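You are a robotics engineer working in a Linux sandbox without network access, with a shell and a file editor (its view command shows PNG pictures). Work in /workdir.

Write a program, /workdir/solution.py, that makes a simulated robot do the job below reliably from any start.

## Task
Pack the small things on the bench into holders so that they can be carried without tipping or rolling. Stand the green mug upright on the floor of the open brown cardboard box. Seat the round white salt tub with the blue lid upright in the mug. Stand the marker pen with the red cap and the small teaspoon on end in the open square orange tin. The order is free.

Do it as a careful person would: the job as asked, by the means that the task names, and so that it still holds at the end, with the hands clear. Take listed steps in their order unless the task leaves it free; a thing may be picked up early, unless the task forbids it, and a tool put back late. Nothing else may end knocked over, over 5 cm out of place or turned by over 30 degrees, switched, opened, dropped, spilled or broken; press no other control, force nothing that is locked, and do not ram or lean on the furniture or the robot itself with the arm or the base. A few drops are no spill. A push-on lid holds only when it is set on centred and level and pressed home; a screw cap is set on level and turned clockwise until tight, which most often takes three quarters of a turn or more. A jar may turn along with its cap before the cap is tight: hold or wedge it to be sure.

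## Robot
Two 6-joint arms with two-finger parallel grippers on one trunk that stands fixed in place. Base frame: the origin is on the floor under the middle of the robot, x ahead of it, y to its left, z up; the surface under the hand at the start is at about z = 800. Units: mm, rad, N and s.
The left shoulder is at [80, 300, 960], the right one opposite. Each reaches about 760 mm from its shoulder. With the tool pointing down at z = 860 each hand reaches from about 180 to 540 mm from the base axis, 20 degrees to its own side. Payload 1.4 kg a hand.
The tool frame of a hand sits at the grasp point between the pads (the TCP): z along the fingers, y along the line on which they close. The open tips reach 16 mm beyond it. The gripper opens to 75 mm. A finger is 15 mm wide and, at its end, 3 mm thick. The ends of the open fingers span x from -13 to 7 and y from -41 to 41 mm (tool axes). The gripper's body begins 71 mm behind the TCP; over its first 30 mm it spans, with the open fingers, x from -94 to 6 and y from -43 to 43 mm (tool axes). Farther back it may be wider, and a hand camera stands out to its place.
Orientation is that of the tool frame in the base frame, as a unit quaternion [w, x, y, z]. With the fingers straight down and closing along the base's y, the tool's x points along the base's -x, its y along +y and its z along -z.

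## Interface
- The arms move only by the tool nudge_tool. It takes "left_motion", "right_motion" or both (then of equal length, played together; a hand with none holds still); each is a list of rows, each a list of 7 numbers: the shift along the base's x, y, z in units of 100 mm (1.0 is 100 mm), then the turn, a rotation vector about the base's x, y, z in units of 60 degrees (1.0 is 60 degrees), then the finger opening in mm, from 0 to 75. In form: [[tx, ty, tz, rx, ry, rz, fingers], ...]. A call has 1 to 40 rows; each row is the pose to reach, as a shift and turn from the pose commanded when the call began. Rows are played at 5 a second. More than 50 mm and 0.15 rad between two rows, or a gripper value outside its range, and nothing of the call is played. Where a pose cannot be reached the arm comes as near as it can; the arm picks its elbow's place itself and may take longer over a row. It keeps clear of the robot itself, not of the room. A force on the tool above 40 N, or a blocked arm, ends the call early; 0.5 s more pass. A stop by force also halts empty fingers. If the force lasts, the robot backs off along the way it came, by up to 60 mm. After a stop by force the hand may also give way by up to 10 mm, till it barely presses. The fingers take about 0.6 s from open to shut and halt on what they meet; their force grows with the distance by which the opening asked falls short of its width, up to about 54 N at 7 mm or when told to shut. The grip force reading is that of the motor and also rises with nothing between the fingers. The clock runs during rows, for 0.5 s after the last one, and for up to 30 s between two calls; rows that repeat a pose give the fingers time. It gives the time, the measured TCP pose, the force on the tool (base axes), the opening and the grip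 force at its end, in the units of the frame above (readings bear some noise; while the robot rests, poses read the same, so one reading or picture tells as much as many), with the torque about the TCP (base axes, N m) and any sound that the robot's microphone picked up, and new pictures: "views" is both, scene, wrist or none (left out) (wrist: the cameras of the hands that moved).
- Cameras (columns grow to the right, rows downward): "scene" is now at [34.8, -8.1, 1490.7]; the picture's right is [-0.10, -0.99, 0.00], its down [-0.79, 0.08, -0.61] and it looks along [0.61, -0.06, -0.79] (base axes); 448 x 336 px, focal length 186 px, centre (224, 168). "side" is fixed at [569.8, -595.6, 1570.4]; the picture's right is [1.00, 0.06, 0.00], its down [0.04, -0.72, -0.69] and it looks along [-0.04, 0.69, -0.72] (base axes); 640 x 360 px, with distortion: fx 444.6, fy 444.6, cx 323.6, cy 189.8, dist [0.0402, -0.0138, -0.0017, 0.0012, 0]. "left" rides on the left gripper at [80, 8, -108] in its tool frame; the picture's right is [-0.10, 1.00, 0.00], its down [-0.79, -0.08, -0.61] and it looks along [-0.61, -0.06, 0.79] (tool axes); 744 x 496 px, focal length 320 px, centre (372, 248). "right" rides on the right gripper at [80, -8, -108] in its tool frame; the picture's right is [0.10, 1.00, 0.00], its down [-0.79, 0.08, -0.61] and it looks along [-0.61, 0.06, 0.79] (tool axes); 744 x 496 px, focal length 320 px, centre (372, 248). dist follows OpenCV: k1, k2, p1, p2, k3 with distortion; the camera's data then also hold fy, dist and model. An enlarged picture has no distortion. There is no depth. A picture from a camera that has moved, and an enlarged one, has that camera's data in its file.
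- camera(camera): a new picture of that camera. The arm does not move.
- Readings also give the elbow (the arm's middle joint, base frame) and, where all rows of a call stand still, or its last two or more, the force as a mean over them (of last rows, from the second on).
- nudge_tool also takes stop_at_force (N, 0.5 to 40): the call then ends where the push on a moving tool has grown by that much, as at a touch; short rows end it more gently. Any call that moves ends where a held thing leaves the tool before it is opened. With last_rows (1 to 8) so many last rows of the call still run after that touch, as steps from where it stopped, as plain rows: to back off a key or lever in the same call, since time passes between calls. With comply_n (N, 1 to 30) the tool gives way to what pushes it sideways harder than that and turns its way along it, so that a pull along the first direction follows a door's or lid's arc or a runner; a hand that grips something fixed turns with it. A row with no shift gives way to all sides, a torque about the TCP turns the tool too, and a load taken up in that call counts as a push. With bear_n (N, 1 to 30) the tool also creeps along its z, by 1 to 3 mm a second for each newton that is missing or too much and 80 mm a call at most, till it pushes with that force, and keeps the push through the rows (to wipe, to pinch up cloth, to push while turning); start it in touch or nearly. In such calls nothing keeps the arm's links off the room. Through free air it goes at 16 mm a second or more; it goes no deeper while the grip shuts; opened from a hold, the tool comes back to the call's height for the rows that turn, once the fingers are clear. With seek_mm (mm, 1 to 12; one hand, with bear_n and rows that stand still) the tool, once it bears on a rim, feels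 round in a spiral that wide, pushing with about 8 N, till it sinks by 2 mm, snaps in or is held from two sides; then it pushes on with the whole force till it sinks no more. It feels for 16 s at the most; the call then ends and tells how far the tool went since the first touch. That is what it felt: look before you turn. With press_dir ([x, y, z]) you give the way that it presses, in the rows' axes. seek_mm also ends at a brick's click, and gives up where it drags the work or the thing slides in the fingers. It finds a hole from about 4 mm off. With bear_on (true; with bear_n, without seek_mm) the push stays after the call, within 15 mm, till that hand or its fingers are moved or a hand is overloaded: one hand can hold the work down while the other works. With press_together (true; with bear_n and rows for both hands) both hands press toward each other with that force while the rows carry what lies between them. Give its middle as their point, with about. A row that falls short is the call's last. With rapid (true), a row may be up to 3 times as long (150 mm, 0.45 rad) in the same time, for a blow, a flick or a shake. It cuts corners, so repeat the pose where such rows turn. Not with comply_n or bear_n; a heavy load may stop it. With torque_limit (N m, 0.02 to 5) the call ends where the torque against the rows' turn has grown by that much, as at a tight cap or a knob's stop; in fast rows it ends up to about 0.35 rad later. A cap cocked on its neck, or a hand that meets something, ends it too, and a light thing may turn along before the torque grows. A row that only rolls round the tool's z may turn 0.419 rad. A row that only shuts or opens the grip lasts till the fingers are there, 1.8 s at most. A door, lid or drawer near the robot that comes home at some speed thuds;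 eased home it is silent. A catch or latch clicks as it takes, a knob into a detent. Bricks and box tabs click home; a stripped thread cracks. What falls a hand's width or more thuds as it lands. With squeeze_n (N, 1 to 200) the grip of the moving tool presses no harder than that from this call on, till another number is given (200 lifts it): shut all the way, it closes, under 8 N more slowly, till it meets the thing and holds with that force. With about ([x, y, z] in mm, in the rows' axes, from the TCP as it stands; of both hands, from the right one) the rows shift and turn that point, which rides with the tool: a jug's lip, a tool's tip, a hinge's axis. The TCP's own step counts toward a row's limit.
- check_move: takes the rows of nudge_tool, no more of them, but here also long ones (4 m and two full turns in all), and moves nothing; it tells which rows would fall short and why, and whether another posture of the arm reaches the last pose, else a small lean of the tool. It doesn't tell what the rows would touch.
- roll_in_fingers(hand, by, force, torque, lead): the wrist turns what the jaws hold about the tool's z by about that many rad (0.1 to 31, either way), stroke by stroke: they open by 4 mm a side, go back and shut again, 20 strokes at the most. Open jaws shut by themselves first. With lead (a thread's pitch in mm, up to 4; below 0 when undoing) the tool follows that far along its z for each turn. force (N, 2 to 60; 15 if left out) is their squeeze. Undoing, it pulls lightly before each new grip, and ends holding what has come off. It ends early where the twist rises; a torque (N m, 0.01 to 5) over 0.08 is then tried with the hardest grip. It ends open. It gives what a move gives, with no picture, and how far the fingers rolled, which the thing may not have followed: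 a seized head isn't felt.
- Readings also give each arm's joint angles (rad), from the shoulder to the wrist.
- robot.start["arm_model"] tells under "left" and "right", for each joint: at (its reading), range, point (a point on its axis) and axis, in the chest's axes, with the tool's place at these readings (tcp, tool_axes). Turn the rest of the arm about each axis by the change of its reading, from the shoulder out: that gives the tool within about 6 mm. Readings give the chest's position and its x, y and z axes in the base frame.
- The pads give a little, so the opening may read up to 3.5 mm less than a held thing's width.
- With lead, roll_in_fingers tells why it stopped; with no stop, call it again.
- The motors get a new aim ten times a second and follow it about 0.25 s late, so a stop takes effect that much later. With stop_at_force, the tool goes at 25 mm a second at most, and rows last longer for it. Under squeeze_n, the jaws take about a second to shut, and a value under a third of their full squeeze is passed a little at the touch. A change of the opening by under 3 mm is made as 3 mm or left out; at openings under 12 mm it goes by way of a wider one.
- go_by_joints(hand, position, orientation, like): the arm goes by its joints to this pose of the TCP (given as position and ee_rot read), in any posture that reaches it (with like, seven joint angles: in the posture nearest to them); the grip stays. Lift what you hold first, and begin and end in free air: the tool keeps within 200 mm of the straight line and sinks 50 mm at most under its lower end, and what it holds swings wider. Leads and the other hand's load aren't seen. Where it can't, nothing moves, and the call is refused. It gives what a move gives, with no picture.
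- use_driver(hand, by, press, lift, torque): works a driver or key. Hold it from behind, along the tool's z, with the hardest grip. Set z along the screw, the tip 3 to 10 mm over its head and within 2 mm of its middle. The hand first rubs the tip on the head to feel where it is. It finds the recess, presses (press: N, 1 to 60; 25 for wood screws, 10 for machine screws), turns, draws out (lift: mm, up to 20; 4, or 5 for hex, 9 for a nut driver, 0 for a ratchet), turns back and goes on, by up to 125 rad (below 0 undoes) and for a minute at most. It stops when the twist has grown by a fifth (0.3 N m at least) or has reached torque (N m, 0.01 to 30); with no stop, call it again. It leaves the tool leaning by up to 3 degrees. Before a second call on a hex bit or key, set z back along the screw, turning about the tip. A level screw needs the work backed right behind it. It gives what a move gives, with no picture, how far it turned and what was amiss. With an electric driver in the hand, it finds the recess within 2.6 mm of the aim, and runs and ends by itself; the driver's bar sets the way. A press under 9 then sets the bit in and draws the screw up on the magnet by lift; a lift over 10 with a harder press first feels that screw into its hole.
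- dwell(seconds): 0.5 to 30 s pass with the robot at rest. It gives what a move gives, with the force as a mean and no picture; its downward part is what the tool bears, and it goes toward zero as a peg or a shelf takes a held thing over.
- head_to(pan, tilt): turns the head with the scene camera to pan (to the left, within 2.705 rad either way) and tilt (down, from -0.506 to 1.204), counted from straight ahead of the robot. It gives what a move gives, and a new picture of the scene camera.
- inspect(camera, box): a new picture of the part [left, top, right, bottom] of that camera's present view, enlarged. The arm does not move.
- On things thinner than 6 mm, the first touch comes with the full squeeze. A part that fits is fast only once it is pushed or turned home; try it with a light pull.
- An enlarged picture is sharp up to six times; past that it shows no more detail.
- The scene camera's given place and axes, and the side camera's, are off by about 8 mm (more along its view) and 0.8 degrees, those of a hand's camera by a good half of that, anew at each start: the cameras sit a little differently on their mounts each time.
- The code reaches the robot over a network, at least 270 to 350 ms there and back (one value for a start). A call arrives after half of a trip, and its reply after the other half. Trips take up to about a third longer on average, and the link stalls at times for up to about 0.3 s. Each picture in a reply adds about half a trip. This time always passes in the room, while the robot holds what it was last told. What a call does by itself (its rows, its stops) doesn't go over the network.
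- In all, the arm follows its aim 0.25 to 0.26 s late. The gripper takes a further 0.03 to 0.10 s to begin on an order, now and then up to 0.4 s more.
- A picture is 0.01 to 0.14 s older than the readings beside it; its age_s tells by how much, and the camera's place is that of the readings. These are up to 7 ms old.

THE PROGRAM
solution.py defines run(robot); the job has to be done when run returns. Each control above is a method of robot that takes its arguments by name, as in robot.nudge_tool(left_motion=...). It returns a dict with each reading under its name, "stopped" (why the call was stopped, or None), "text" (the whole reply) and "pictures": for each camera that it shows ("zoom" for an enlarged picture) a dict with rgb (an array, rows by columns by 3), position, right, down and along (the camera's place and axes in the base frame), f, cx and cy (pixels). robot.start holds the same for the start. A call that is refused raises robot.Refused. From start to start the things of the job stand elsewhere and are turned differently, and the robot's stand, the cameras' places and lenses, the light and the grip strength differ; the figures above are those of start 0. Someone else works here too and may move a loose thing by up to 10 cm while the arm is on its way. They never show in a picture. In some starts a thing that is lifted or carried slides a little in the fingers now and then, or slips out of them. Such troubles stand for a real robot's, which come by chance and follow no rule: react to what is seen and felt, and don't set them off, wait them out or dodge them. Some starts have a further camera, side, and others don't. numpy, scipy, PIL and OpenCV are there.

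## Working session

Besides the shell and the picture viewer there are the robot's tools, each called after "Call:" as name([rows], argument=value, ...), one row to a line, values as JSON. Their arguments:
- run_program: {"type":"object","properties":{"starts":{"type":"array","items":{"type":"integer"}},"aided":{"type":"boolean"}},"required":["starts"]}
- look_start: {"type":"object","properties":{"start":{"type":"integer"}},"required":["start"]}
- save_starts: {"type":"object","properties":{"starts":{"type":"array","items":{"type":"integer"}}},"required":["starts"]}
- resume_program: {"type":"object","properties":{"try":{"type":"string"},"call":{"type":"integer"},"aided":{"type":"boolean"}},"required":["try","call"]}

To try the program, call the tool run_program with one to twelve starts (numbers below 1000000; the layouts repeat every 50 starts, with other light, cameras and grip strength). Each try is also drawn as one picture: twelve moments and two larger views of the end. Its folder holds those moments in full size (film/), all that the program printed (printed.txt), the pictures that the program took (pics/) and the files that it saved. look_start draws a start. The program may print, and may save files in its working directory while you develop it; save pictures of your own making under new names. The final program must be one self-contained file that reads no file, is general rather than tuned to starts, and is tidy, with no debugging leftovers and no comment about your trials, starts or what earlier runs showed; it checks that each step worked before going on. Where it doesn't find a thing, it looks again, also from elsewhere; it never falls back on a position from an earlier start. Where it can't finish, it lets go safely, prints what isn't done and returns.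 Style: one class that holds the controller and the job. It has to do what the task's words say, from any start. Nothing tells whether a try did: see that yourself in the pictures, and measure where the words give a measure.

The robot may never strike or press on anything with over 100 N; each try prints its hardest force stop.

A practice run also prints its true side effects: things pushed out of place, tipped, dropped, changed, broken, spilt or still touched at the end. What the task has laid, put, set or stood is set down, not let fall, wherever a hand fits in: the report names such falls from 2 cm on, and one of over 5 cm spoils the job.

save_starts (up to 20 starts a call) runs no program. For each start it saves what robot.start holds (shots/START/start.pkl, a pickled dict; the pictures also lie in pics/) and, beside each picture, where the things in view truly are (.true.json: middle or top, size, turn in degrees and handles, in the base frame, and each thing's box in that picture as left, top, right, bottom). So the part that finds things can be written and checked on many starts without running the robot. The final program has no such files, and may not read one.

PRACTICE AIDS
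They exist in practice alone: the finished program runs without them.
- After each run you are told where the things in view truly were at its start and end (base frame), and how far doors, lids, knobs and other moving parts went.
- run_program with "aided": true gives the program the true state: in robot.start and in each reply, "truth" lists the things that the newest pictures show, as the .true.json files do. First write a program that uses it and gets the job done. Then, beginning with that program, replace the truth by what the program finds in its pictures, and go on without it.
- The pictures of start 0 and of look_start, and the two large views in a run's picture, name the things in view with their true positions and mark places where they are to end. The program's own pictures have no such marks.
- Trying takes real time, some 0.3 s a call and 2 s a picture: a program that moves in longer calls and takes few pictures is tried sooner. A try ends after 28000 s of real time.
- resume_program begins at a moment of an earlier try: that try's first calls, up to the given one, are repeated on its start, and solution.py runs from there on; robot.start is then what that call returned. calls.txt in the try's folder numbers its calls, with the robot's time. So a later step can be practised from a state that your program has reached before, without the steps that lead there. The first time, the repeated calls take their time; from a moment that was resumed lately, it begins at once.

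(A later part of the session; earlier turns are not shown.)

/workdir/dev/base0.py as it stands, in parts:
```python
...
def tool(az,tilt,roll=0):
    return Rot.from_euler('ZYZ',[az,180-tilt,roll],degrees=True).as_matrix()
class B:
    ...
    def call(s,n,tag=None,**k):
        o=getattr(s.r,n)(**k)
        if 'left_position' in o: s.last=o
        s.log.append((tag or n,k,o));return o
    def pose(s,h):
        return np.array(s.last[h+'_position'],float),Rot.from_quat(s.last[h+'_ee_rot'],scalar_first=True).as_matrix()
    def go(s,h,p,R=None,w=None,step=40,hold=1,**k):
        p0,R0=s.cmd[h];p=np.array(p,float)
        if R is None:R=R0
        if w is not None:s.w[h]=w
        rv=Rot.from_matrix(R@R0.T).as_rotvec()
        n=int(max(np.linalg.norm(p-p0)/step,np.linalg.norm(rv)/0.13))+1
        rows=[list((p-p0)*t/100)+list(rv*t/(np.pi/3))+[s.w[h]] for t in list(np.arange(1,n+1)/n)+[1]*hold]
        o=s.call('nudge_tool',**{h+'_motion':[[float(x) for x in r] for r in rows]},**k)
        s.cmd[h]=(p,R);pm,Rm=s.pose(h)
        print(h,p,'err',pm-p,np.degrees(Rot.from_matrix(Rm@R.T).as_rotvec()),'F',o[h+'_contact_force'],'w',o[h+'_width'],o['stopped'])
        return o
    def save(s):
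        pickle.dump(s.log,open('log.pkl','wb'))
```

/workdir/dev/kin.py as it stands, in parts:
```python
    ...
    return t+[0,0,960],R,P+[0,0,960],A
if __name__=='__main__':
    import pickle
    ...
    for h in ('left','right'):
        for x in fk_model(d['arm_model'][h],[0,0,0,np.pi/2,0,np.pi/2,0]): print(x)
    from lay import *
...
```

View /tmp/m1.png

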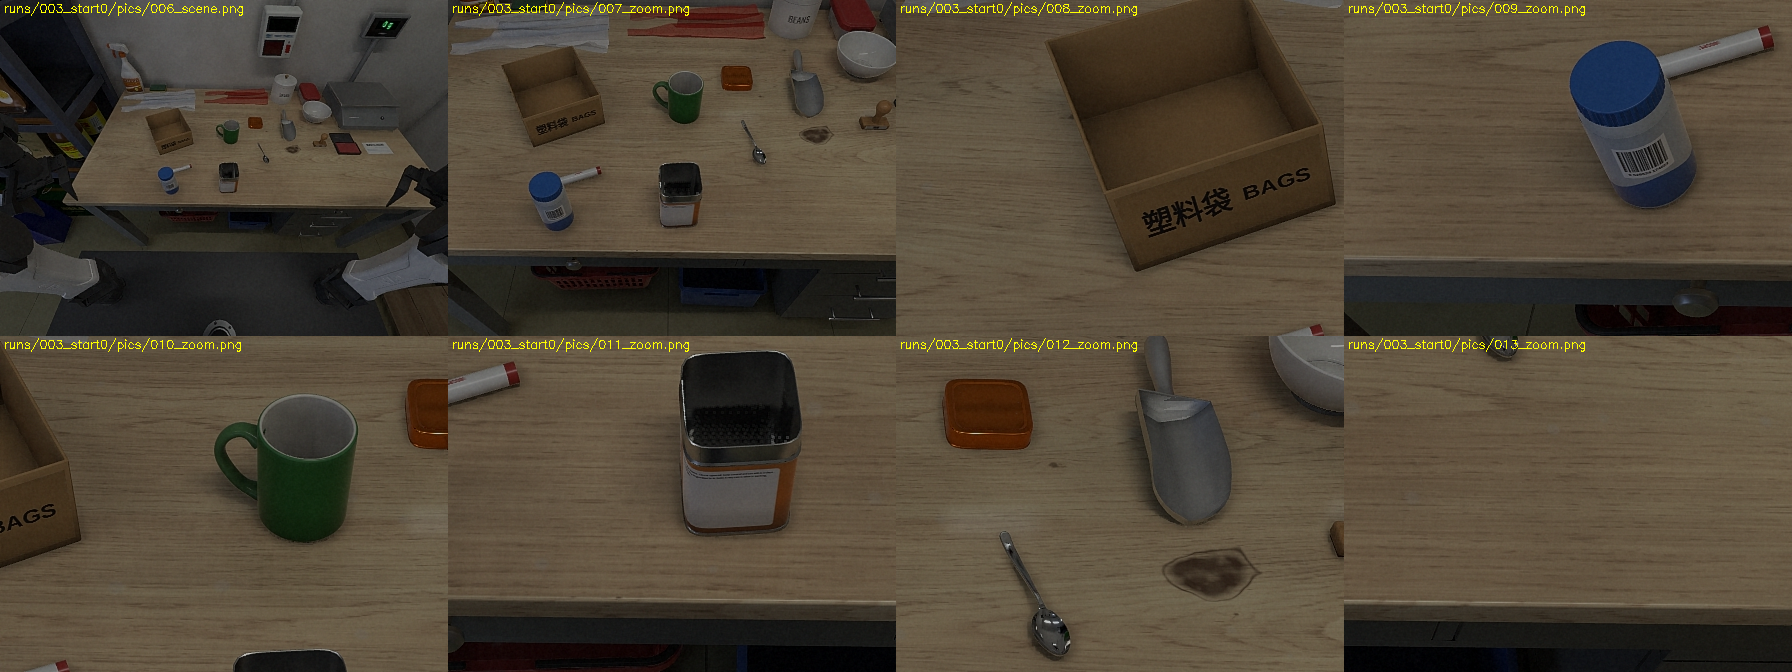

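View /tmp/m2.png

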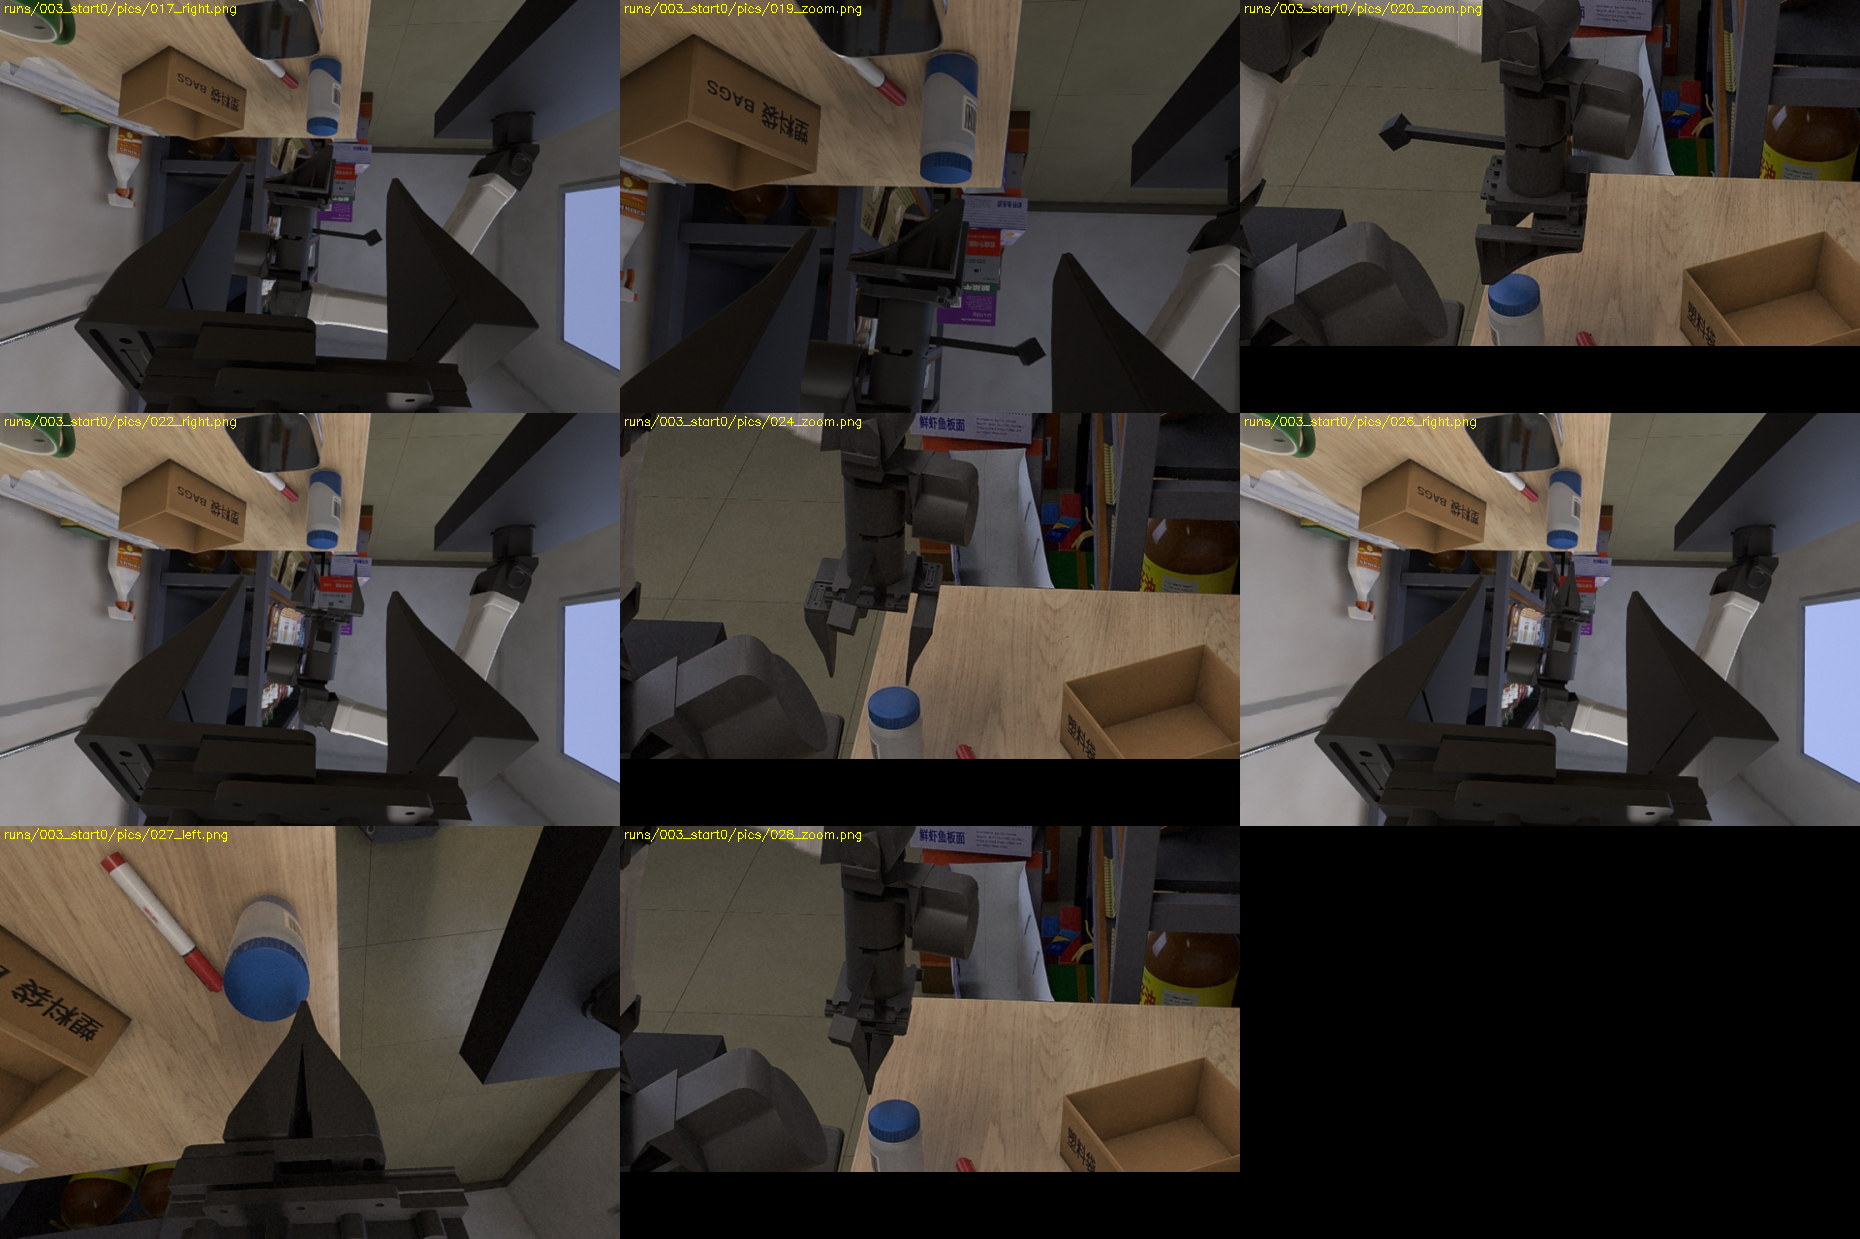

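```bash
cd /workdir/dev; cat >> base0.py <<'E'
def ik(h,p,R):
    p=np.asarray(p,float);w=p+R@np.array([-44,0,-166.3])-np.array([60,300 if h=='left' else -300,960])
    a1=np.arctan2(w[1],w[0]);L=Rot.from_euler('z',-a1).as_matrix()@R
    P=np.arctan2(-L[2,2],L[0,2]);a5=np.arcsin(L[1,2]);a6=np.arctan2(L[1,0],L[1,1])
    r=np.hypot(w[0],w[1])-20-74*np.cos(P);z=w[2]+74*np.sin(P);d=np.hypot(r,z)
    if d>515:return None
    a2=np.arctan2(r,z)-np.arccos((264**2+d*d-252.2**2)/(2*264*d))
    a3=np.pi-np.arccos((264**2+252.2**2-d*d)/(2*264*252.2))-np.arctan2(245,60)
    q=np.array([a1,a2,a3+np.pi/2,P-a2-a3,a5,a6])
    ok=abs(q[3])<1.5 and abs(q[4])<1.45 and abs(q[5])<2.0 and q[2]<3 and q[1]>-1.5
    return q if ok else None
E
cat base0.py - > ../solution.py <<'E'
def run(robot):
    b=B(robot)
    try:
        b.go('left',b.cmd['left'][0],hold=5)
        for h,y in(('left',300),('right',-300)):
            b.go(h,b.cmd[h][0]+[0,0,120])
        park={'left':([230,430,1060],tool(35,20)),'right':([230,-500,1060],tool(-45,20))}
        for h in park:b.go(h,*park[h])
        o=b.call('head_to',pan=0.0,tilt=0.95);f=o['pictures']['scene']['f']
        w=f*0.42;hh=w*0.75
        for i in range(-2,2):
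            for j in (-1,0):
                x=224+i*w*0.93+w*0.1;y=168+j*hh*0.93-hh*0.1
                b.call('inspect','tile',camera='scene',box=[x,y,x+w,y+hh])
        rng=np.random.default_rng(1)
        for h,s in(('left',1),('right',-1)):
            n=0
            while n<22:
                az=-s*rng.uniform(-10,50);r=rng.uniform(280,620);t=rng.uniform(-25,45);yaw=az+rng.choice([0,0,rng.uniform(-90,90)])
                p=np.array([60+r*np.cos(np.radians(az)),s*300+r*np.sin(np.radians(az)),rng.uniform(995,1040)]);R=tool(yaw,t)
                p0,R0=b.cmd[h];rv=Rot.from_matrix(R@R0.T).as_rotvec()
                if p[0]<380 or any(ik(h,p0+(p-p0)*k-[0,0,15],Rot.from_rotvec(rv*k).as_matrix()@R0) is None for k in np.linspace(0.1,1,10)):continue
                n+=1;b.go(h,p,R,hold=2,views='wrist');print(ik(h,*b.pose(h))*57.3,np.array(b.last[h+'_joint angles'])*57.3) if n<3 else 0
            b.go(h,[430,s*300,1020],tool(0,20))
            p=b.cmd[h][0]
            if h=='right':
              for d in([2,0,0],[0,2,0],[0,0,-2]):
                for k in (1,2,3,4,3,2,1,0): b.go(h,p+np.array(d)*k)
              o=b.call('go_by_joints',hand=h,position=[430,-300,1000],orientation=[float(x) for x in Rot.from_matrix(tool(0,20)).as_quat(scalar_first=True)]);print(o['text'])
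            else: b.go(h,*park[h])
    finally:
        b.save()
E
```

```text
(no output)
```

Call:
run_program(starts=[0,5])

```text
start 0: the program ran to its end; ended at 171 s after 86 calls; force stops 0; side effects: none; picture: runs/004_start0/film.png
truly, at the start (base frame, mm): mug middle [713.0, -25.0, 847.0], turned 79.0 degrees; bag box top [719.0, 260.0, 804.0], turned -63.0 degrees; salt tub middle [417.0, 206.0, 861.0], turned 164.0 degrees; marker pen middle [508.0, 200.0, 809.0], turned 112.0 degrees; black tea tin middle [438.0, -27.0, 856.0], turned 5.0 degrees; teaspoon middle [620.0, -196.0, 807.0], turned -168.0 degrees; box for folded bags middle [719.0, 260.0, 845.0], turned -63.0 degrees; rubber stamp middle [680.0, -490.0, 839.0], turned -90.0 degrees; left packing bench drawer middle [673.0, 188.0, 672.0], slid to 0.0 (shut 0.0, open 620.0); right packing bench drawer middle [673.0, -528.0, 672.0], slid to 0.0 (shut 0.0, open 620.0); flour scoop middle [810.0, -345.0, 821.0], turned 0.0 degrees; ink pad middle [690.0, -620.0, 808.0], turned -90.0 degrees
truly, at the end (base frame, mm): mug middle [713.0, -25.0, 847.0], turned 79.0 degrees; bag box top [719.0, 260.0, 804.0], turned -63.0 degrees; salt tub middle [417.0, 206.0, 861.0], turned 164.0 degrees; marker pen middle [508.0, 200.0, 809.0], turned 112.0 degrees; black tea tin middle [438.0, -27.0, 856.0], turned 5.0 degrees; teaspoon middle [620.0, -196.0, 807.0], turned -168.0 degrees; rubber stamp middle [680.0, -490.0, 839.0], turned -90.0 degrees; flour scoop middle [810.0, -345.0, 821.0], turned 0.0 degrees; ink pad middle [690.0, -620.0, 808.0], turned -90.0 degrees
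truly, parts that move: left packing bench drawer slides from 0 (shut) to 620 (open) mm: 0 at the start, 0 to 0 on the way, 0 at the end; right packing bench drawer slides from 0 (shut) to 620 (open) mm: 0 at the start, 0 to 0 on the way, 0 at the end
ne
right [ 432. -300. 1020.] err [-8.1 -6.9 -1.5] [-0.2  1.2 -0.7] F [3.4, 0.3, 2.0] w 74.9 None
right [ 430. -300. 1020.] err [-10.4  -6.9  -4.1] [-0.2  1.9 -0.7] F [-1.0, 0.0, -1.4] w 74.9 None
right [ 430. -298. 1020.] err [-10.5  -8.   -4. ] [-0.2  1.9 -0.6] F [3.1, 0.5, 0.7] w 74.9 None
right [ 430. -296. 1020.] err [-10.6  -8.9  -4. ] [-0.1  1.9 -0.6] F [1.6, -1.2, 0.0] w 74.9 None
right [ 430. -294. 1020.] err [-10.7  -8.7  -4.1] [-0.   1.9 -0.6] F [1.3, -0.5, -0.8] w 74.9 None
right [ 430. -292. 1020.] err [-10.5  -7.9  -4. ] [ 0.1  1.9 -0.6] F [0.3, -0.7, -0.5] w 74.9 None
right [ 430. -294. 1020.] err [-10.5  -6.4  -4. ] [ 0.1  1.9 -0.7] F [0.9, -0.3, -0.1] w 74.9 None
right [ 430. -296. 1020.] err [-10.4  -5.4  -4. ] [ 0.1  1.9 -0.8] F [2.6, 0.2, 1.1] w 74.9 None
right [ 430. -298. 1020.] err [-10.6  -5.2  -4. ] [ 0.   1.9 -0.8] F [1.5, 0.3, -0.9] w 74.9 None
right [ 430. -300. 1020.] err [-10.4  -4.6  -3.9] [-0.1  1.9 -0.8] F [1.9, 1.3, -0.3] w 74.9 None
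right [ 430. -300. 1018.] err [-10.3  -5.4  -2.3] [-0.1  1.9 -0.8] F [4.3, 0.6, 2.1] w 74.9 None
right [ 430. -300. 1016.] err [-10.7  -5.4  -1.8] [-0.1  2.1 -0.8] F [3.8, 0.1, 1.9] w 74.9 None
right [ 430. -300. 1014.] err [-10.7  -5.6  -1.9] [-0.1  2.1 -0.8] F [3.2, 0.8, 1.5] w 74.9 None
right [ 430. -300. 1012.] err [-10.6  -5.8  -2.7] [-0.1  2.1 -0.8] F [3.5, 0.7, 1.5] w 74.9 None
right [ 430. -300. 1014.] err [-10.6  -5.8  -4.7] [-0.1  2.1 -0.8] F [2.4, 0.6, -0.3] w 74.9 None
right [ 430. -300. 1016.] err [-11.1  -5.7  -6.4] [-0.1  2.2 -0.8] F [2.3, 0.3, -1.8] w 74.9 None
right [ 430. -300. 1018.] err [-10.5  -5.6  -6.2] [-0.1  2.1 -0.8] F [-1.3, -0.1, -2.1] w 74.9 None
right [ 430. -300. 1020.] err [-10.6  -6.6  -5.4] [-0.1  1.9 -0.8] F [-0.1, 1.1, -2.5] w 74.9 None
time_s: 170.7
left_position: [228.8, 431.4, 1058.3]
left_ee_rot: [0.169, -0.295, 0.939, 0.055]
left_contact_force: [1.1, 0.5, 1.8]
left_moment: [0.04, 0.0, 0.02]
left_width: 74.9
left_grasp_force: 0.0
left_joint angles: [-0.663, -0.328, 0.0, 1.778, 1.335, 1.555, -0.052]
left_elbow: [8.9, 260.1, 1210.0]
right_position: [430.2, -301.3, 1004.0]
right_ee_rot: [0.175, 0.001, 0.985, -0.001]
right_contact_force: [4.3, -0.9, 2.8]
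right_moment: [-0.02, 0.1, -0.07]
right_width: 74.9
right_grasp_force: 0.1
right_joint angles: [-0.002, 0.222, 0.0, 1.482, 1.087, 1.573, -0.002]
right_elbow: [137.9, -299.8, 1217.9]
chest position: [0.0, -0.2, 960.1]
chest axes: [[1.0, 0.0, 0.0], [0.0, 1.0, 0.0], [0.0, 0.0, 1.0]]
head pan, tilt: [0.0, 0.951]

start 5: the program ran to its end; ended at 165 s after 86 calls; force stops 0; side effects: none; picture: runs/004_start5/film.png
truly, at the start (base frame, mm): mug middle [753.0, 47.0, 847.0], turned 8.0 degrees; bag box top [627.0, 284.0, 804.0], turned 175.0 degrees; salt tub middle [409.0, 169.0, 861.0], turned 7.0 degrees; marker pen middle [395.0, 21.0, 809.0], turned 20.0 degrees; black tea tin middle [484.0, -229.0, 856.0], turned -2.0 degrees; teaspoon middle [341.0, -314.0, 807.0], turned 86.0 degrees; box for folded bags middle [627.0, 284.0, 845.0], turned 175.0 degrees; rubber stamp middle [580.0, -540.0, 839.0], turned -90.0 degrees; left packing bench drawer middle [573.0, 138.0, 672.0], slid to 0.0 (shut 0.0, open 620.0); flour scoop middle [710.0, -395.0, 821.0], turned 0.0 degrees; lid middle [730.0, -230.0, 809.0], turned -90.0 degrees; right packing bench drawer middle [573.0, -578.0, 672.0], slid to 0.0 (shut 0.0, open 620.0); ink pad middle [590.0, -670.0, 808.0], turned -90.0 degrees
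truly, at the end (base frame, mm): mug middle [753.0, 47.0, 847.0], turned 8.0 degrees; bag box top [627.0, 284.0, 804.0], turned 175.0 degrees; salt tub middle [409.0, 169.0, 861.0], turned 7.0 degrees; marker pen middle [395.0, 21.0, 809.0], turned 20.0 degrees; black tea tin middle [484.0, -229.0, 856.0], turned -2.0 degrees; teaspoon middle [341.0, -314.0, 807.0], turned 86.0 degrees; rubber stamp middle [580.0, -540.0, 839.0], turned -90.0 degrees; flour scoop middle [710.0, -395.0, 821.0], turned 0.0 degrees; lid middle [730.0, -230.0, 809.0], turned -90.0 degrees; ink pad middle [590.0, -670.0, 808.0], turned -90.0 degrees
truly, parts that move: left packing bench drawer slides from 0 (shut) to 620 (open) mm: 0 at the start, 0 to 0 on the way, 0 at the end; right packing bench drawer slides from 0 (shut) to 620 (open) mm: 0 at the start, 0 to 0 on the way, 0 at the end; price checker switch turns from -7 (shut) to 7 (open) degrees: -7 at the start, -7 to -7 on the way, -7 at the end
w 74.9 None
right [ 432. -300. 1020.] err [-9.3 -6.3 -1.7] [ 0.   1.9 -0.7] F [4.4, -0.4, 1.2] w 74.9 None
right [ 430. -300. 1020.] err [-10.2  -6.4  -1.9] [ 0.   2.2 -0.7] F [4.2, 0.2, 2.1] w 74.9 None
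right [ 430. -298. 1020.] err [-11.2  -6.9  -2.4] [ 0.   2.2 -0.7] F [4.2, -0.6, 1.1] w 74.9 None
right [ 430. -296. 1020.] err [-11.4  -7.9  -2.4] [ 0.1  2.2 -0.8] F [1.4, -0.6, 0.0] w 74.9 None
right [ 430. -294. 1020.] err [-11.4  -9.   -2.2] [ 0.3  2.2 -0.8] F [3.7, -1.2, 1.0] w 74.9 None
right [ 430. -292. 1020.] err [-11.4  -8.9  -2.3] [ 0.3  2.2 -0.8] F [3.0, -0.6, 1.6] w 74.9 None
right [ 430. -294. 1020.] err [-11.5  -7.5  -2.3] [ 0.3  2.2 -0.8] F [4.1, -0.3, 3.1] w 74.9 None
right [ 430. -296. 1020.] err [-11.4  -6.5  -2.3] [ 0.2  2.2 -0.9] F [1.7, 0.0, 1.6] w 74.9 None
right [ 430. -298. 1020.] err [-11.5  -5.9  -2.4] [ 0.3  2.2 -0.8] F [2.3, 1.1, 1.0] w 74.9 None
right [ 430. -300. 1020.] err [-11.5  -5.6  -2.4] [ 0.2  2.2 -0.9] F [1.4, 0.3, -0.1] w 74.9 None
right [ 430. -300. 1018.] err [-10.9  -5.8  -0.7] [ 0.2  2.1 -0.9] F [3.8, 0.2, 1.2] w 74.9 None
right [ 430. -300. 1016.] err [-11.3  -6.   -1.8] [ 0.2  2.3 -0.9] F [4.1, -0.1, 1.7] w 74.9 None
right [ 430. -300. 1014.] err [-11.1  -5.8  -2. ] [ 0.2  2.2 -0.9] F [3.5, 1.1, 3.2] w 74.9 None
right [ 430. -300. 1012.] err [-11.9  -6.1  -2.6] [ 0.2  2.3 -0.9] F [4.3, 1.2, 1.0] w 74.9 None
right [ 430. -300. 1014.] err [-11.9  -6.6  -4.6] [ 0.   2.4 -0.8] F [1.3, 0.7, -0.2] w 74.9 None
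right [ 430. -300. 1016.] err [-12.1  -6.4  -5.8] [ 0.   2.4 -0.8] F [-4.8, 1.2, -3.8] w 74.9 None
right [ 430. -300. 1018.] err [-12.   -6.4  -4.4] [ 0.   2.3 -0.8] F [-1.7, -0.6, -1.9] w 74.9 None
right [ 430. -300. 1020.] err [-11.6  -6.4  -3. ] [ 0.   2.1 -0.8] F [-0.8, 0.1, -1.0] w 74.9 None
time_s: 165.1
left_position: [223.9, 431.4, 1059.0]
left_ee_rot: [0.166, -0.3, 0.938, 0.057]
left_contact_force: [0.5, -0.1, 0.0]
left_moment: [0.04, -0.02, 0.07]
left_width: 74.9
left_grasp_force: 0.2
left_joint angles: [-0.674, -0.337, 0.0, 1.78, 1.344, 1.559, -0.054]
left_elbow: [7.0, 258.0, 1209.1]
right_position: [429.8, -301.2, 1002.7]
right_ee_rot: [0.175, 0.002, 0.985, 0.0]
right_contact_force: [-2.6, -2.0, -1.4]
right_moment: [0.02, 0.07, 0.08]
right_width: 74.9
right_grasp_force: 0.1
right_joint angles: [-0.003, 0.22, 0.0, 1.489, 1.082, 1.571, 0.0]
right_elbow: [138.0, -300.0, 1217.9]
chest position: [0.2, 0.0, 960.1]
chest axes: [[1.0, 0.0, 0.0], [0.0, 1.0, 0.0], [0.0, 0.0, 1.0]]
head pan, tilt: [0.0, 0.949]
```

```bash
cd /workdir; grep -E "^(left|right) \[|^\[" runs/004_start0/printed.txt | head -62 | cut -c1-110 | sed 's/ w 74.9 None//' | awk 'NR<22 || (NR>30 && NR<40) || NR>55'
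```

```text
left [397.7 300.3 884.8] err [ 0.  -0.1  0. ] [0. 0. 0.] F [-0.3, 0.7, 0.7]
left [ 397.7  300.3 1004.8] err [10.8 -0.6  2.9] [-0.  -3.6 -0. ] F [-5.6, -0.2, -2.9]
right [ 399.2 -300.8 1004.1] err [-2.5 -0.4 -0.2] [ 0.   0.  -0.1] F [-4.4, -0.1, -2.0]
left [ 230.  430. 1060.] err [-0.2  1.5 -1.1] [ 0.2  0.4 -0.3] F [-0.3, -1.4, 0.0]
right [ 230. -500. 1060.] err [ 0.9 -0.3 -0.1] [ 0.   0.4 -0.2] F [1.3, -0.6, 1.6]
left [ 382.7   32.5 1028.9] err [12.9 -6.   5. ] [-2.2 -3.1  0.7] F [-10.9, 7.6, -9.6]
[-39.3  35.3  44.8  82.6   0.3  -0.2] [39.3 35.3  0.  44.9 82.6 90.3  0.1]
left [ 422.8  151.3 1001. ] err [ 2.3 -2.3 -4.1] [ 0.7  0.7 -0.1] F [3.8, -1.8, -0.6]
[-22.7   9.5  92.5  48.6   0.5  -0. ] [22.6  9.5  0.  92.5 48.7 90.4  0. ]
left [ 555.1  354.3 1006.7] err [-0.8 -2.9  0.9] [ 0.3 -0.6 -0.6] F [-6.7, 0.3, -3.0]
left [ 628.5  350.8 1007.3] err [-4.3 -0.7  1.1] [ 0.2 -0.8  0.1] F [-4.2, 0.4, -0.5]
left [ 552.6  383.1 1007.7] err [-5.5 -0.1 -6.6] [0.  0.6 0.1] F [5.3, 0.3, 1.8]
left [ 455.8  -97.8 1029.6] err [-6.  -1.3  3.7] [-0.5 -0.5 -0.1] F [-2.3, 2.4, -1.0]
left [438.5 216.  995.3] err [-2.7 -0.2 -4.8] [0.2 0.3 0.1] F [1.2, -0.5, -0.7]
left [ 473.   207.9 1021.4] err [-3.9 -0.9 -2.2] [ 0.4 -0.5  0.5] F [-6.0, 1.8, -3.2]
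left [ 511.8  316.1 1018.7] err [-5.6  0.5 -0.3] [ 0.2 -0.1  0.1] F [5.5, 0.9, 3.7]
left [ 469.9  238.5 1029.1] err [-5.3 -0.7 -3.3] [-0.2  0.7 -0.4] F [2.9, -0.2, 1.7]
left [ 502.3  370.  1014.9] err [-7.9 -3.5  1.9] [-0.1 -0.  -0.5] F [1.7, -0.4, 0.6]
left [ 415.4  314.5 1022.2] err [-6.1  1.3  2.4] [ 0.3 -0.3  0.6] F [-2.2, 1.1, -1.1]
left [ 461.2  136.1 1025.2] err [-3.9  0.9 -4.4] [ 0.2  0.8 -0.4] F [4.5, -1.9, 2.2]
left [482.8 187.7 996. ] err [-6.3  1.2  2.5] [-0.2 -0.5 -0.3] F [-4.0, 1.0, -1.9]
left [ 230.  430. 1060.] err [-1.2  1.5 -1.6] [ 0.4 -0.3 -0.1] F [1.8, 1.1, 2.4]
right [ 386.   -88.1 1034.9] err [ 1.4 -3.6 -0.8] [ 0.2 -0.4 -0.5] F [-3.8, -2.9, -3.6]
[32.5 14.1 77.  64.9 -0.  -0.1] [32.4 14.   0.  77.1 64.8 90.   0. ]
right [ 407.1  -65.9 1001.2] err [ 0.7 -3.7  0.4] [ 0.1 -0.3 -0.2] F [-4.5, -3.4, -3.4]
[33.6 37.9 48.  84.9 -0.  -0.3] [33.5 38.   0.  47.9 84.9 89.9 -0.3]
right [ 499.7 -198.3 1016.8] err [-1.2  2.5 -1.9] [-0.1  0.9  0.6] F [2.7, 1.6, 2.7]
right [ 380.3  -56.5 1034. ] err [-0.8 -2.5  2.8] [ 0.2 -0.8 -0.6] F [-4.7, -3.6, -3.3]
right [ 410.6   49.2 1035.3] err [ 2.6 -3.  -5.7] [-0.6  0.6 -0.7] F [1.9, 2.2, 0.0]
right [ 469.7  100.5 1021.5] err [ 0.8 -1.9 -0.5] [ 0.4 -0.6 -0.2] F [-7.1, -8.1, -5.2]
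right [ 430. -300. 1020.] err [-13.8  -4.7  -2.1] [-0.   0.8 -0.5] F [-4.3, 0.5, -3.1]
right [ 432. -300. 1020.] err [-12.2  -4.6  -1.5] [-0.   0.8 -0.5] F [-4.0, -0.1, -2.7]
right [ 434. -300. 1020.] err [-11.9  -5.2  -2.3] [-0.1  0.8 -0.6] F [-3.9, 0.3, -2.9]
right [ 436. -300. 1020.] err [-11.5  -5.5  -1.1] [-0.1  0.8 -0.7] F [-4.3, 0.2, -1.5]
right [ 438. -300. 1020.] err [-11.9  -5.6  -0.4] [-0.1  0.8 -0.7] F [-3.8, 0.3, -2.7]
right [ 436. -300. 1020.] err [-10.   -6.2  -0.2] [-0.1  0.8 -0.7] F [1.8, 1.2, 1.7]
right [ 434. -300. 1020.] err [-9.6 -6.5 -1.1] [-0.2  1.1 -0.7] F [-2.9, 0.9, -1.6]
```

```bash
cd /workdir/dev; cat > reg0.py <<'E'
import numpy as np,cv2,pickle,sys
from scipy.spatial.transform import Rotation as Rot
from scipy.optimize import least_squares
np.set_printoptions(precision=1,suppress=True,linewidth=200)
class Cam:
    def __init__(s,p):
        s.p=np.array(p['position'],float);s.R=Rot.from_matrix(np.array([p['right'],p['down'],p['along']]).T).as_matrix();s.f=p['f'];s.c=np.array([p['cx'],p['cy']])-0.5;s.rgb=p['rgb']
    def proj(s,X):
        v=(X-s.p)@s.R;return v[...,:2]/np.maximum(v[...,2:],1e-3)*s.f+s.c
    def moved(s,x):
        import copy;c=copy.copy(s);c.p=s.p+x[:3];c.R=Rot.from_rotvec(x[3:6]).as_matrix()@s.R;return c
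X0,Y0,NX,NY=200,-620,780,1180
G=np.stack(np.meshgrid(np.arange(NX)+X0,np.arange(NY)+Y0,[800.],indexing='ij'),-1)[:,:,0].astype(np.float32)
def ortho(c,im=None):
    uv=c.proj(G).astype(np.float32);im=c.rgb if im is None else im
    h,w=im.shape[:2];ok=(uv[...,0]>1)&(uv[...,0]<w-2)&(uv[...,1]>1)&(uv[...,1]<h-2)
    return cv2.remap(im.astype(np.float32),uv[...,0],uv[...,1],cv2.INTER_LINEAR),ok,uv
def grain(o,ok):
    l=np.log(cv2.GaussianBlur(o,(0,0),1.5)+4);a=l[...,0]-l[...,1];b=l[...,1]-l[...,2];v=l.mean(-1)
    m=ok&(a>0.05)&(a<0.4)&(b>0.08)&(b<0.5)&(v>np.percentile(v[ok],50))
    m=ok&(abs(a-np.median(a[m]))<0.08)&(abs(b-np.median(b[m]))<0.13)&(v>np.median(v[m])-0.55)
    m=cv2.erode(m.astype(np.uint8),np.ones((5,5))).astype(np.float32)
    g=np.log(o.mean(-1)+4)
    bl=lambda s:cv2.GaussianBlur(g*m,(0,0),s)/(cv2.GaussianBlur(m,(0,0),s)+1e-4)
    d=(bl(0.8)-bl(2.5))*m
    e=np.sqrt(cv2.GaussianBlur(d*d,(0,0),6)/(cv2.GaussianBlur(m,(0,0),6)+1e-3))
    return (d/(e+0.002)).astype(np.float32),m
def register(c,ref,refm):
    x=np.zeros(6);im=cv2.GaussianBlur(c.rgb,(0,0),0.6)
    for S,H,tol in((45,16,2.5),(8,20,1.5),(3,20,1.0)):
        cc=c.moved(x);o,ok,uv=ortho(cc,im);ok&=np.linalg.norm(G-cc.p,axis=-1)<(cc.p[2]-800)*2.0
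        g,m=grain(o,ok);A=[];Bq=[]
        for i in range(H+S,NX-H-S,16):
            for j in range(H+S,NY-H-S,16):
                if m[i,j]==0 or m[i-H:i+H+1,j-H:j+H+1].mean()<0.7 or refm[i-H:i+H+1,j-H:j+H+1].mean()<0.5:continue
                r=cv2.matchTemplate(ref[i-H-S:i+H+S+1,j-H-S:j+H+S+1],g[i-H:i+H+1,j-H:j+H+1],cv2.TM_CCORR)/(2*H+1)**2
                a,b=np.unravel_index(r.argmax(),r.shape)
                if min(a,b)==0 or max(a,b)==2*S or r[a,b]<0.1:continue
                da=0.5*(r[a-1,b]-r[a+1,b])/(r[a-1,b]+r[a+1,b]-2*r[a,b]);db=0.5*(r[a,b-1]-r[a,b+1])/(r[a,b-1]+r[a,b+1]-2*r[a,b])
                A.append(uv[i,j]);Bq.append(G[i,j]+[a-S+da,b-S+db,0])
        if len(A)<12:return None
        A=np.array(A,float);Bq=np.array(Bq)
        Hm,inl=cv2.findHomography(A,Bq[:,:2],cv2.RANSAC,tol);inl=inl[:,0]>0
        if inl.sum()<10:return None
        r=least_squares(lambda x:np.r_[(c.moved(x).proj(Bq[inl])-A[inl]).ravel(),x[:3]/20,x[3:]/0.1],x,loss='soft_l1',f_scale=0.5,x_scale=[1,1,1,.005,.005,.005]);x=r.x
    return x,inl.sum(),len(A),np.sqrt(np.mean(r.fun**2))
if __name__=='__main__':
    log=pickle.load(open(sys.argv[1]+'/log.pkl','rb'))
    acc=np.zeros((NX,NY,3),np.float32);n=np.zeros((NX,NY),np.float32)
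    for t,k,o in log:
        if t=='tile':
            a,ok,_=ortho(Cam(o['pictures']['zoom']));acc+=a*ok[...,None];n+=ok
    acc/=np.maximum(n,1)[...,None];ref,refm=grain(acc,n>0)
    cv2.imwrite('/tmp/m1.png',np.vstack([acc[::-1,::-1,::-1]*1.5,np.repeat(128+50*ref[::-1,::-1,None],3,-1)]))
    out=[]
    for t,k,o in log:
        if t=='nudge_tool' and o.get('pictures'):
            h=list(o['pictures'])[0];c=Cam(o['pictures'][h]);r=register(c,ref,refm)
            if r is None:print('fail');continue
            x=r[0];p=np.array(o[h+'_position']);R=Rot.from_quat(o[h+'_ee_rot'],scalar_first=True).as_matrix()
            dp=c.p+x[:3]+Rot.from_rotvec(x[3:]).apply(p-c.p)-p;q=np.array(o[h+'_joint angles'])
            print(h[0],p.round(),(q[[0,1,3,4,5,6]]*57.3).round(),'dTCP',dp,'rot(tool)',np.degrees(R.T@x[3:]),r[1],r[2],round(r[3],2))
            out.append((h,p,R,q,dp,x[3:],r[1],r[2]))
    pickle.dump((log[0][2]['arm_model'],out),open(sys.argv[1]+'/reg.pkl','wb'))
E
time python3 reg0.py ../runs/004_start0
```

```text
l [ 396.   26. 1034.] [39. 35. 45. 83. 90.  0.] dTCP [ 5.3 25.1 -3.3] rot(tool) [-1.5  5.7 -0.4] 370 402 0.3
l [425. 149. 997.] [23. 10. 92. 49. 90.  0.] dTCP [ 2.1 21.2 -6.1] rot(tool) [-1.   5.7 -0.2] 363 371 0.29
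l [ 554.  351. 1008.] [-6. 28. 67. 49. 90. -0.] dTCP [ 4.1 10.5 -4.2] rot(tool) [-1.2  5.7  0.1] 216 227 0.56
fail
l [ 547.  383. 1001.] [-10.  41.  45.  70.  90.   0.] dTCP [-3.7 12.4 -1.6] rot(tool) [-1.4  5.9 -0.1] 281 297 0.61
l [ 450.  -99. 1033.] [46. 53. 20. 70. 90.  0.] dTCP [-93.3  20.4  37.9] rot(tool) [-3.8 -0.2 -1.7] 22 58 1.04
l [436. 216. 990.] [13. 13. 88. 56. 90.  0.] dTCP [ 1.5 18.6 -3.3] rot(tool) [-1.3  5.6 -0.1] 407 434 0.49
l [ 469.  207. 1019.] [13. 23. 67. 67. 88. -7.] dTCP [ 1.9 17.2 -1.6] rot(tool) [-0.8  5.7 -0.4] 460 512 0.52
l [ 506.  317. 1018.] [ -6.  26.  65.  65.  71. -37.] dTCP [ 3.2 12.1 -1.2] rot(tool) [ 2.   5.4 -2.1] 346 368 0.54
l [ 465.  238. 1026.] [ 9.  3. 97. 39. 90.  0.] dTCP [-72.9  41.1  10.4] rot(tool) [ 4.7 -3.8  1.3] 20 59 0.79
l [ 494.  366. 1017.] [-9.  8. 96. 34. 90. -0.] dTCP [ 4.4 12.1 -6.7] rot(tool) [-0.8  5.7 -0. ] 198 208 0.4
l [ 409.  316. 1025.] [ -2.  14.  77.  74.  85. -19.] dTCP [ 2.9 16.1  3.4] rot(tool) [ 0.2  5.6 -0.9] 478 499 0.57
fail
l [476. 189. 998.] [15. 10. 94. 38. 90. -0.] dTCP [ 2.9 17.3 -9. ] rot(tool) [-1.1  5.6 -0.2] 94 110 0.34
l [ 454.  158. 1018.] [20. 31. 56. 78. 90.  0.] dTCP [ 2.  21.1 -0.3] rot(tool) [-1.4  5.6 -0.3] 542 597 0.53
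l [ 527.  252. 1030.] [ 6. 28. 61. 61. 90. -1.] dTCP [ 2.4 15.3 -5.2] rot(tool) [-1.   5.8  0. ] 384 409 0.5
l [ 382.  165. 1035.] [23.  0. 94. 57. 90.  0.] dTCP [ 2.5 22.7 -4.6] rot(tool) [-1.2  5.7 -0.4] 447 498 0.32
l [ 420.  107. 1011.] [28. 19. 76. 63. 90.  0.] dTCP [ 3.1 23.6 -3.4] rot(tool) [-1.2  5.7 -0.4] 423 436 0.36
l [ 444.  168. 1017.] [19. 23. 67. 71. 90.  0.] dTCP [ 1.6 19.2 -0.9] rot(tool) [-1.3  5.6 -0.2] 512 554 0.51
fail
l [ 382.  122. 1011.] [ 25.  13.  83.  69.  70. -51.] dTCP [ 3.1 22.5 -1.9] rot(tool) [ 3.7  4.3 -2.3] 265 283 0.41
l [ 384.  350. 1007.] [-15.   9.  88.  78.  63. -80.] dTCP [ 5.1 12.4  3.9] rot(tool) [ 4.8  2.2 -2.8] 208 231 0.56
r [ 387.  -92. 1034.] [32. 14. 77. 65. 90.  0.] dTCP [  6.3   1.5 -10. ] rot(tool) [ 2.3  2.  -0.7] 459 487 0.3
r [ 408.  -70. 1002.] [34. 38. 48. 85. 90. -0.] dTCP [ 6.2  0.7 -8.6] rot(tool) [ 2.2  2.  -0.6] 493 515 0.44
r [ 498. -196. 1015.] [ 21.  24.  71.  60. 122.  48.] dTCP [-1.5 -1.2 -3.2] rot(tool) [ 3.3  0.8 -2.1] 314 318 0.36
r [ 380.  -59. 1037.] [37. 30. 52. 85. 95. 23.] dTCP [ 6.5 -2.  -7.9] rot(tool) [ 3.2  1.2 -0.8] 646 677 0.4
r [ 413.   46. 1030.] [45. 21. 77. 40. 90.  0.] dTCP [ 11.3   3.1 -12.4] rot(tool) [ 2.6  2.4 -1. ] 186 196 0.21
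r [ 470.   99. 1021.] [44. 49. 32. 59. 90.  0.] dTCP [  8.4   2.3 -16.7] rot(tool) [ 2.4  3.1 -1. ] 185 192 0.22
r [ 406. -360. 1003.] [ -4.  10.  88.  70. 116.  64.] dTCP [-11.1   2.7  -3.6] rot(tool) [ 3.1  0.8 -1.9] 341 343 0.28
r [ 544. -239. 1023.] [ 12.  41.  40.  78. 117.  51.] dTCP [-4.9 -2.9 -3.8] rot(tool) [ 3.6  1.1 -1.6] 417 426 0.45
r [ 518. -166. 1014.] [16. 28. 65. 56. 90.  0.] dTCP [  3.2   3.2 -11.9] rot(tool) [ 2.3  2.1 -0.3] 377 396 0.39
r [ 511. -333. 1005.] [-4. 23. 74. 54. 90. -0.] dTCP [ -1.9   7.8 -12.2] rot(tool) [ 1.8  2.2 -0.1] 399 413 0.46
r [ 553.  -40. 1034.] [28. 42. 41. 56. 90.  0.] dTCP [  6.7   3.2 -12.1] rot(tool) [ 2.5  2.2 -0.6] 205 211 0.25
r [ 440. -269. 1005.] [ 11.  -1. 106.  38. 110.  23.] dTCP [-0.5  3.6 -8.7] rot(tool) [ 2.8  1.7 -1.5] 289 296 0.38
r [ 433.  -99. 1038.] [28.  9. 87. 47. 90.  0.] dTCP [  6.7   2.  -10.9] rot(tool) [ 2.3  2.1 -0.7] 323 331 0.29
r [ 389. -330. 1030.] [-5. -2. 97. 58. 90.  0.] dTCP [ -1.4   7.4 -12.6] rot(tool) [ 1.5  2.  -0.3] 580 594 0.39
r [ 522. -327. 1025.] [-3. 43. 34. 84. 90.  0.] dTCP [ -6.1   7.  -14. ] rot(tool) [ 1.6  2.5 -0. ] 477 497 0.5
r [ 625. -245. 1017.] [ 6. 55. 19. 68. 90.  1.] dTCP [ -8.3   8.8 -19.1] rot(tool) [ 1.7  2.9 -0.5] 244 248 0.48
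r [ 386. -244. 1006.] [ 10. -14. 117.  36.  90.  -0.] dTCP [  2.8   5.  -12.5] rot(tool) [ 2.   2.1 -0.4] 253 260 0.24
r [ 472.   -6. 1040.] [36. 32. 55. 57. 91.  1.] dTCP [  8.1   2.2 -10.8] rot(tool) [ 2.6  2.1 -0.7] 299 314 0.23
r [ 404. -348. 1017.] [ -8.  -2. 101.  50.  90.   0.] dTCP [ -1.6   8.2 -13. ] rot(tool) [ 1.6  2.1 -0.2] 484 493 0.44
r [ 432.  134. 1032.] [50. 42. 43. 50. 91.  1.] dTCP [ 13.    4.1 -12.2] rot(tool) [ 2.8  2.5 -1.1] 147 148 0.18
r [ 377.  -21. 1003.] [41. 31. 58. 75. 91.  2.] dTCP [ 7.2  3.2 -9.5] rot(tool) [ 2.4  2.1 -1. ] 396 414 0.32
r [ 402. -274.  996.] [  5. -12. 119.  31.  90.   0.] dTCP [  1.8   7.  -12.3] rot(tool) [ 1.9  2.1 -0.5] 229 233 0.24[ WARN:0@1.325] global loadsave.cpp:1063 imwrite_ Unsupported depth image for selected encoder is fallbacked to CV_8U.

real	0m48.307s
user	0m47.939s
sys	0m2.041s
```

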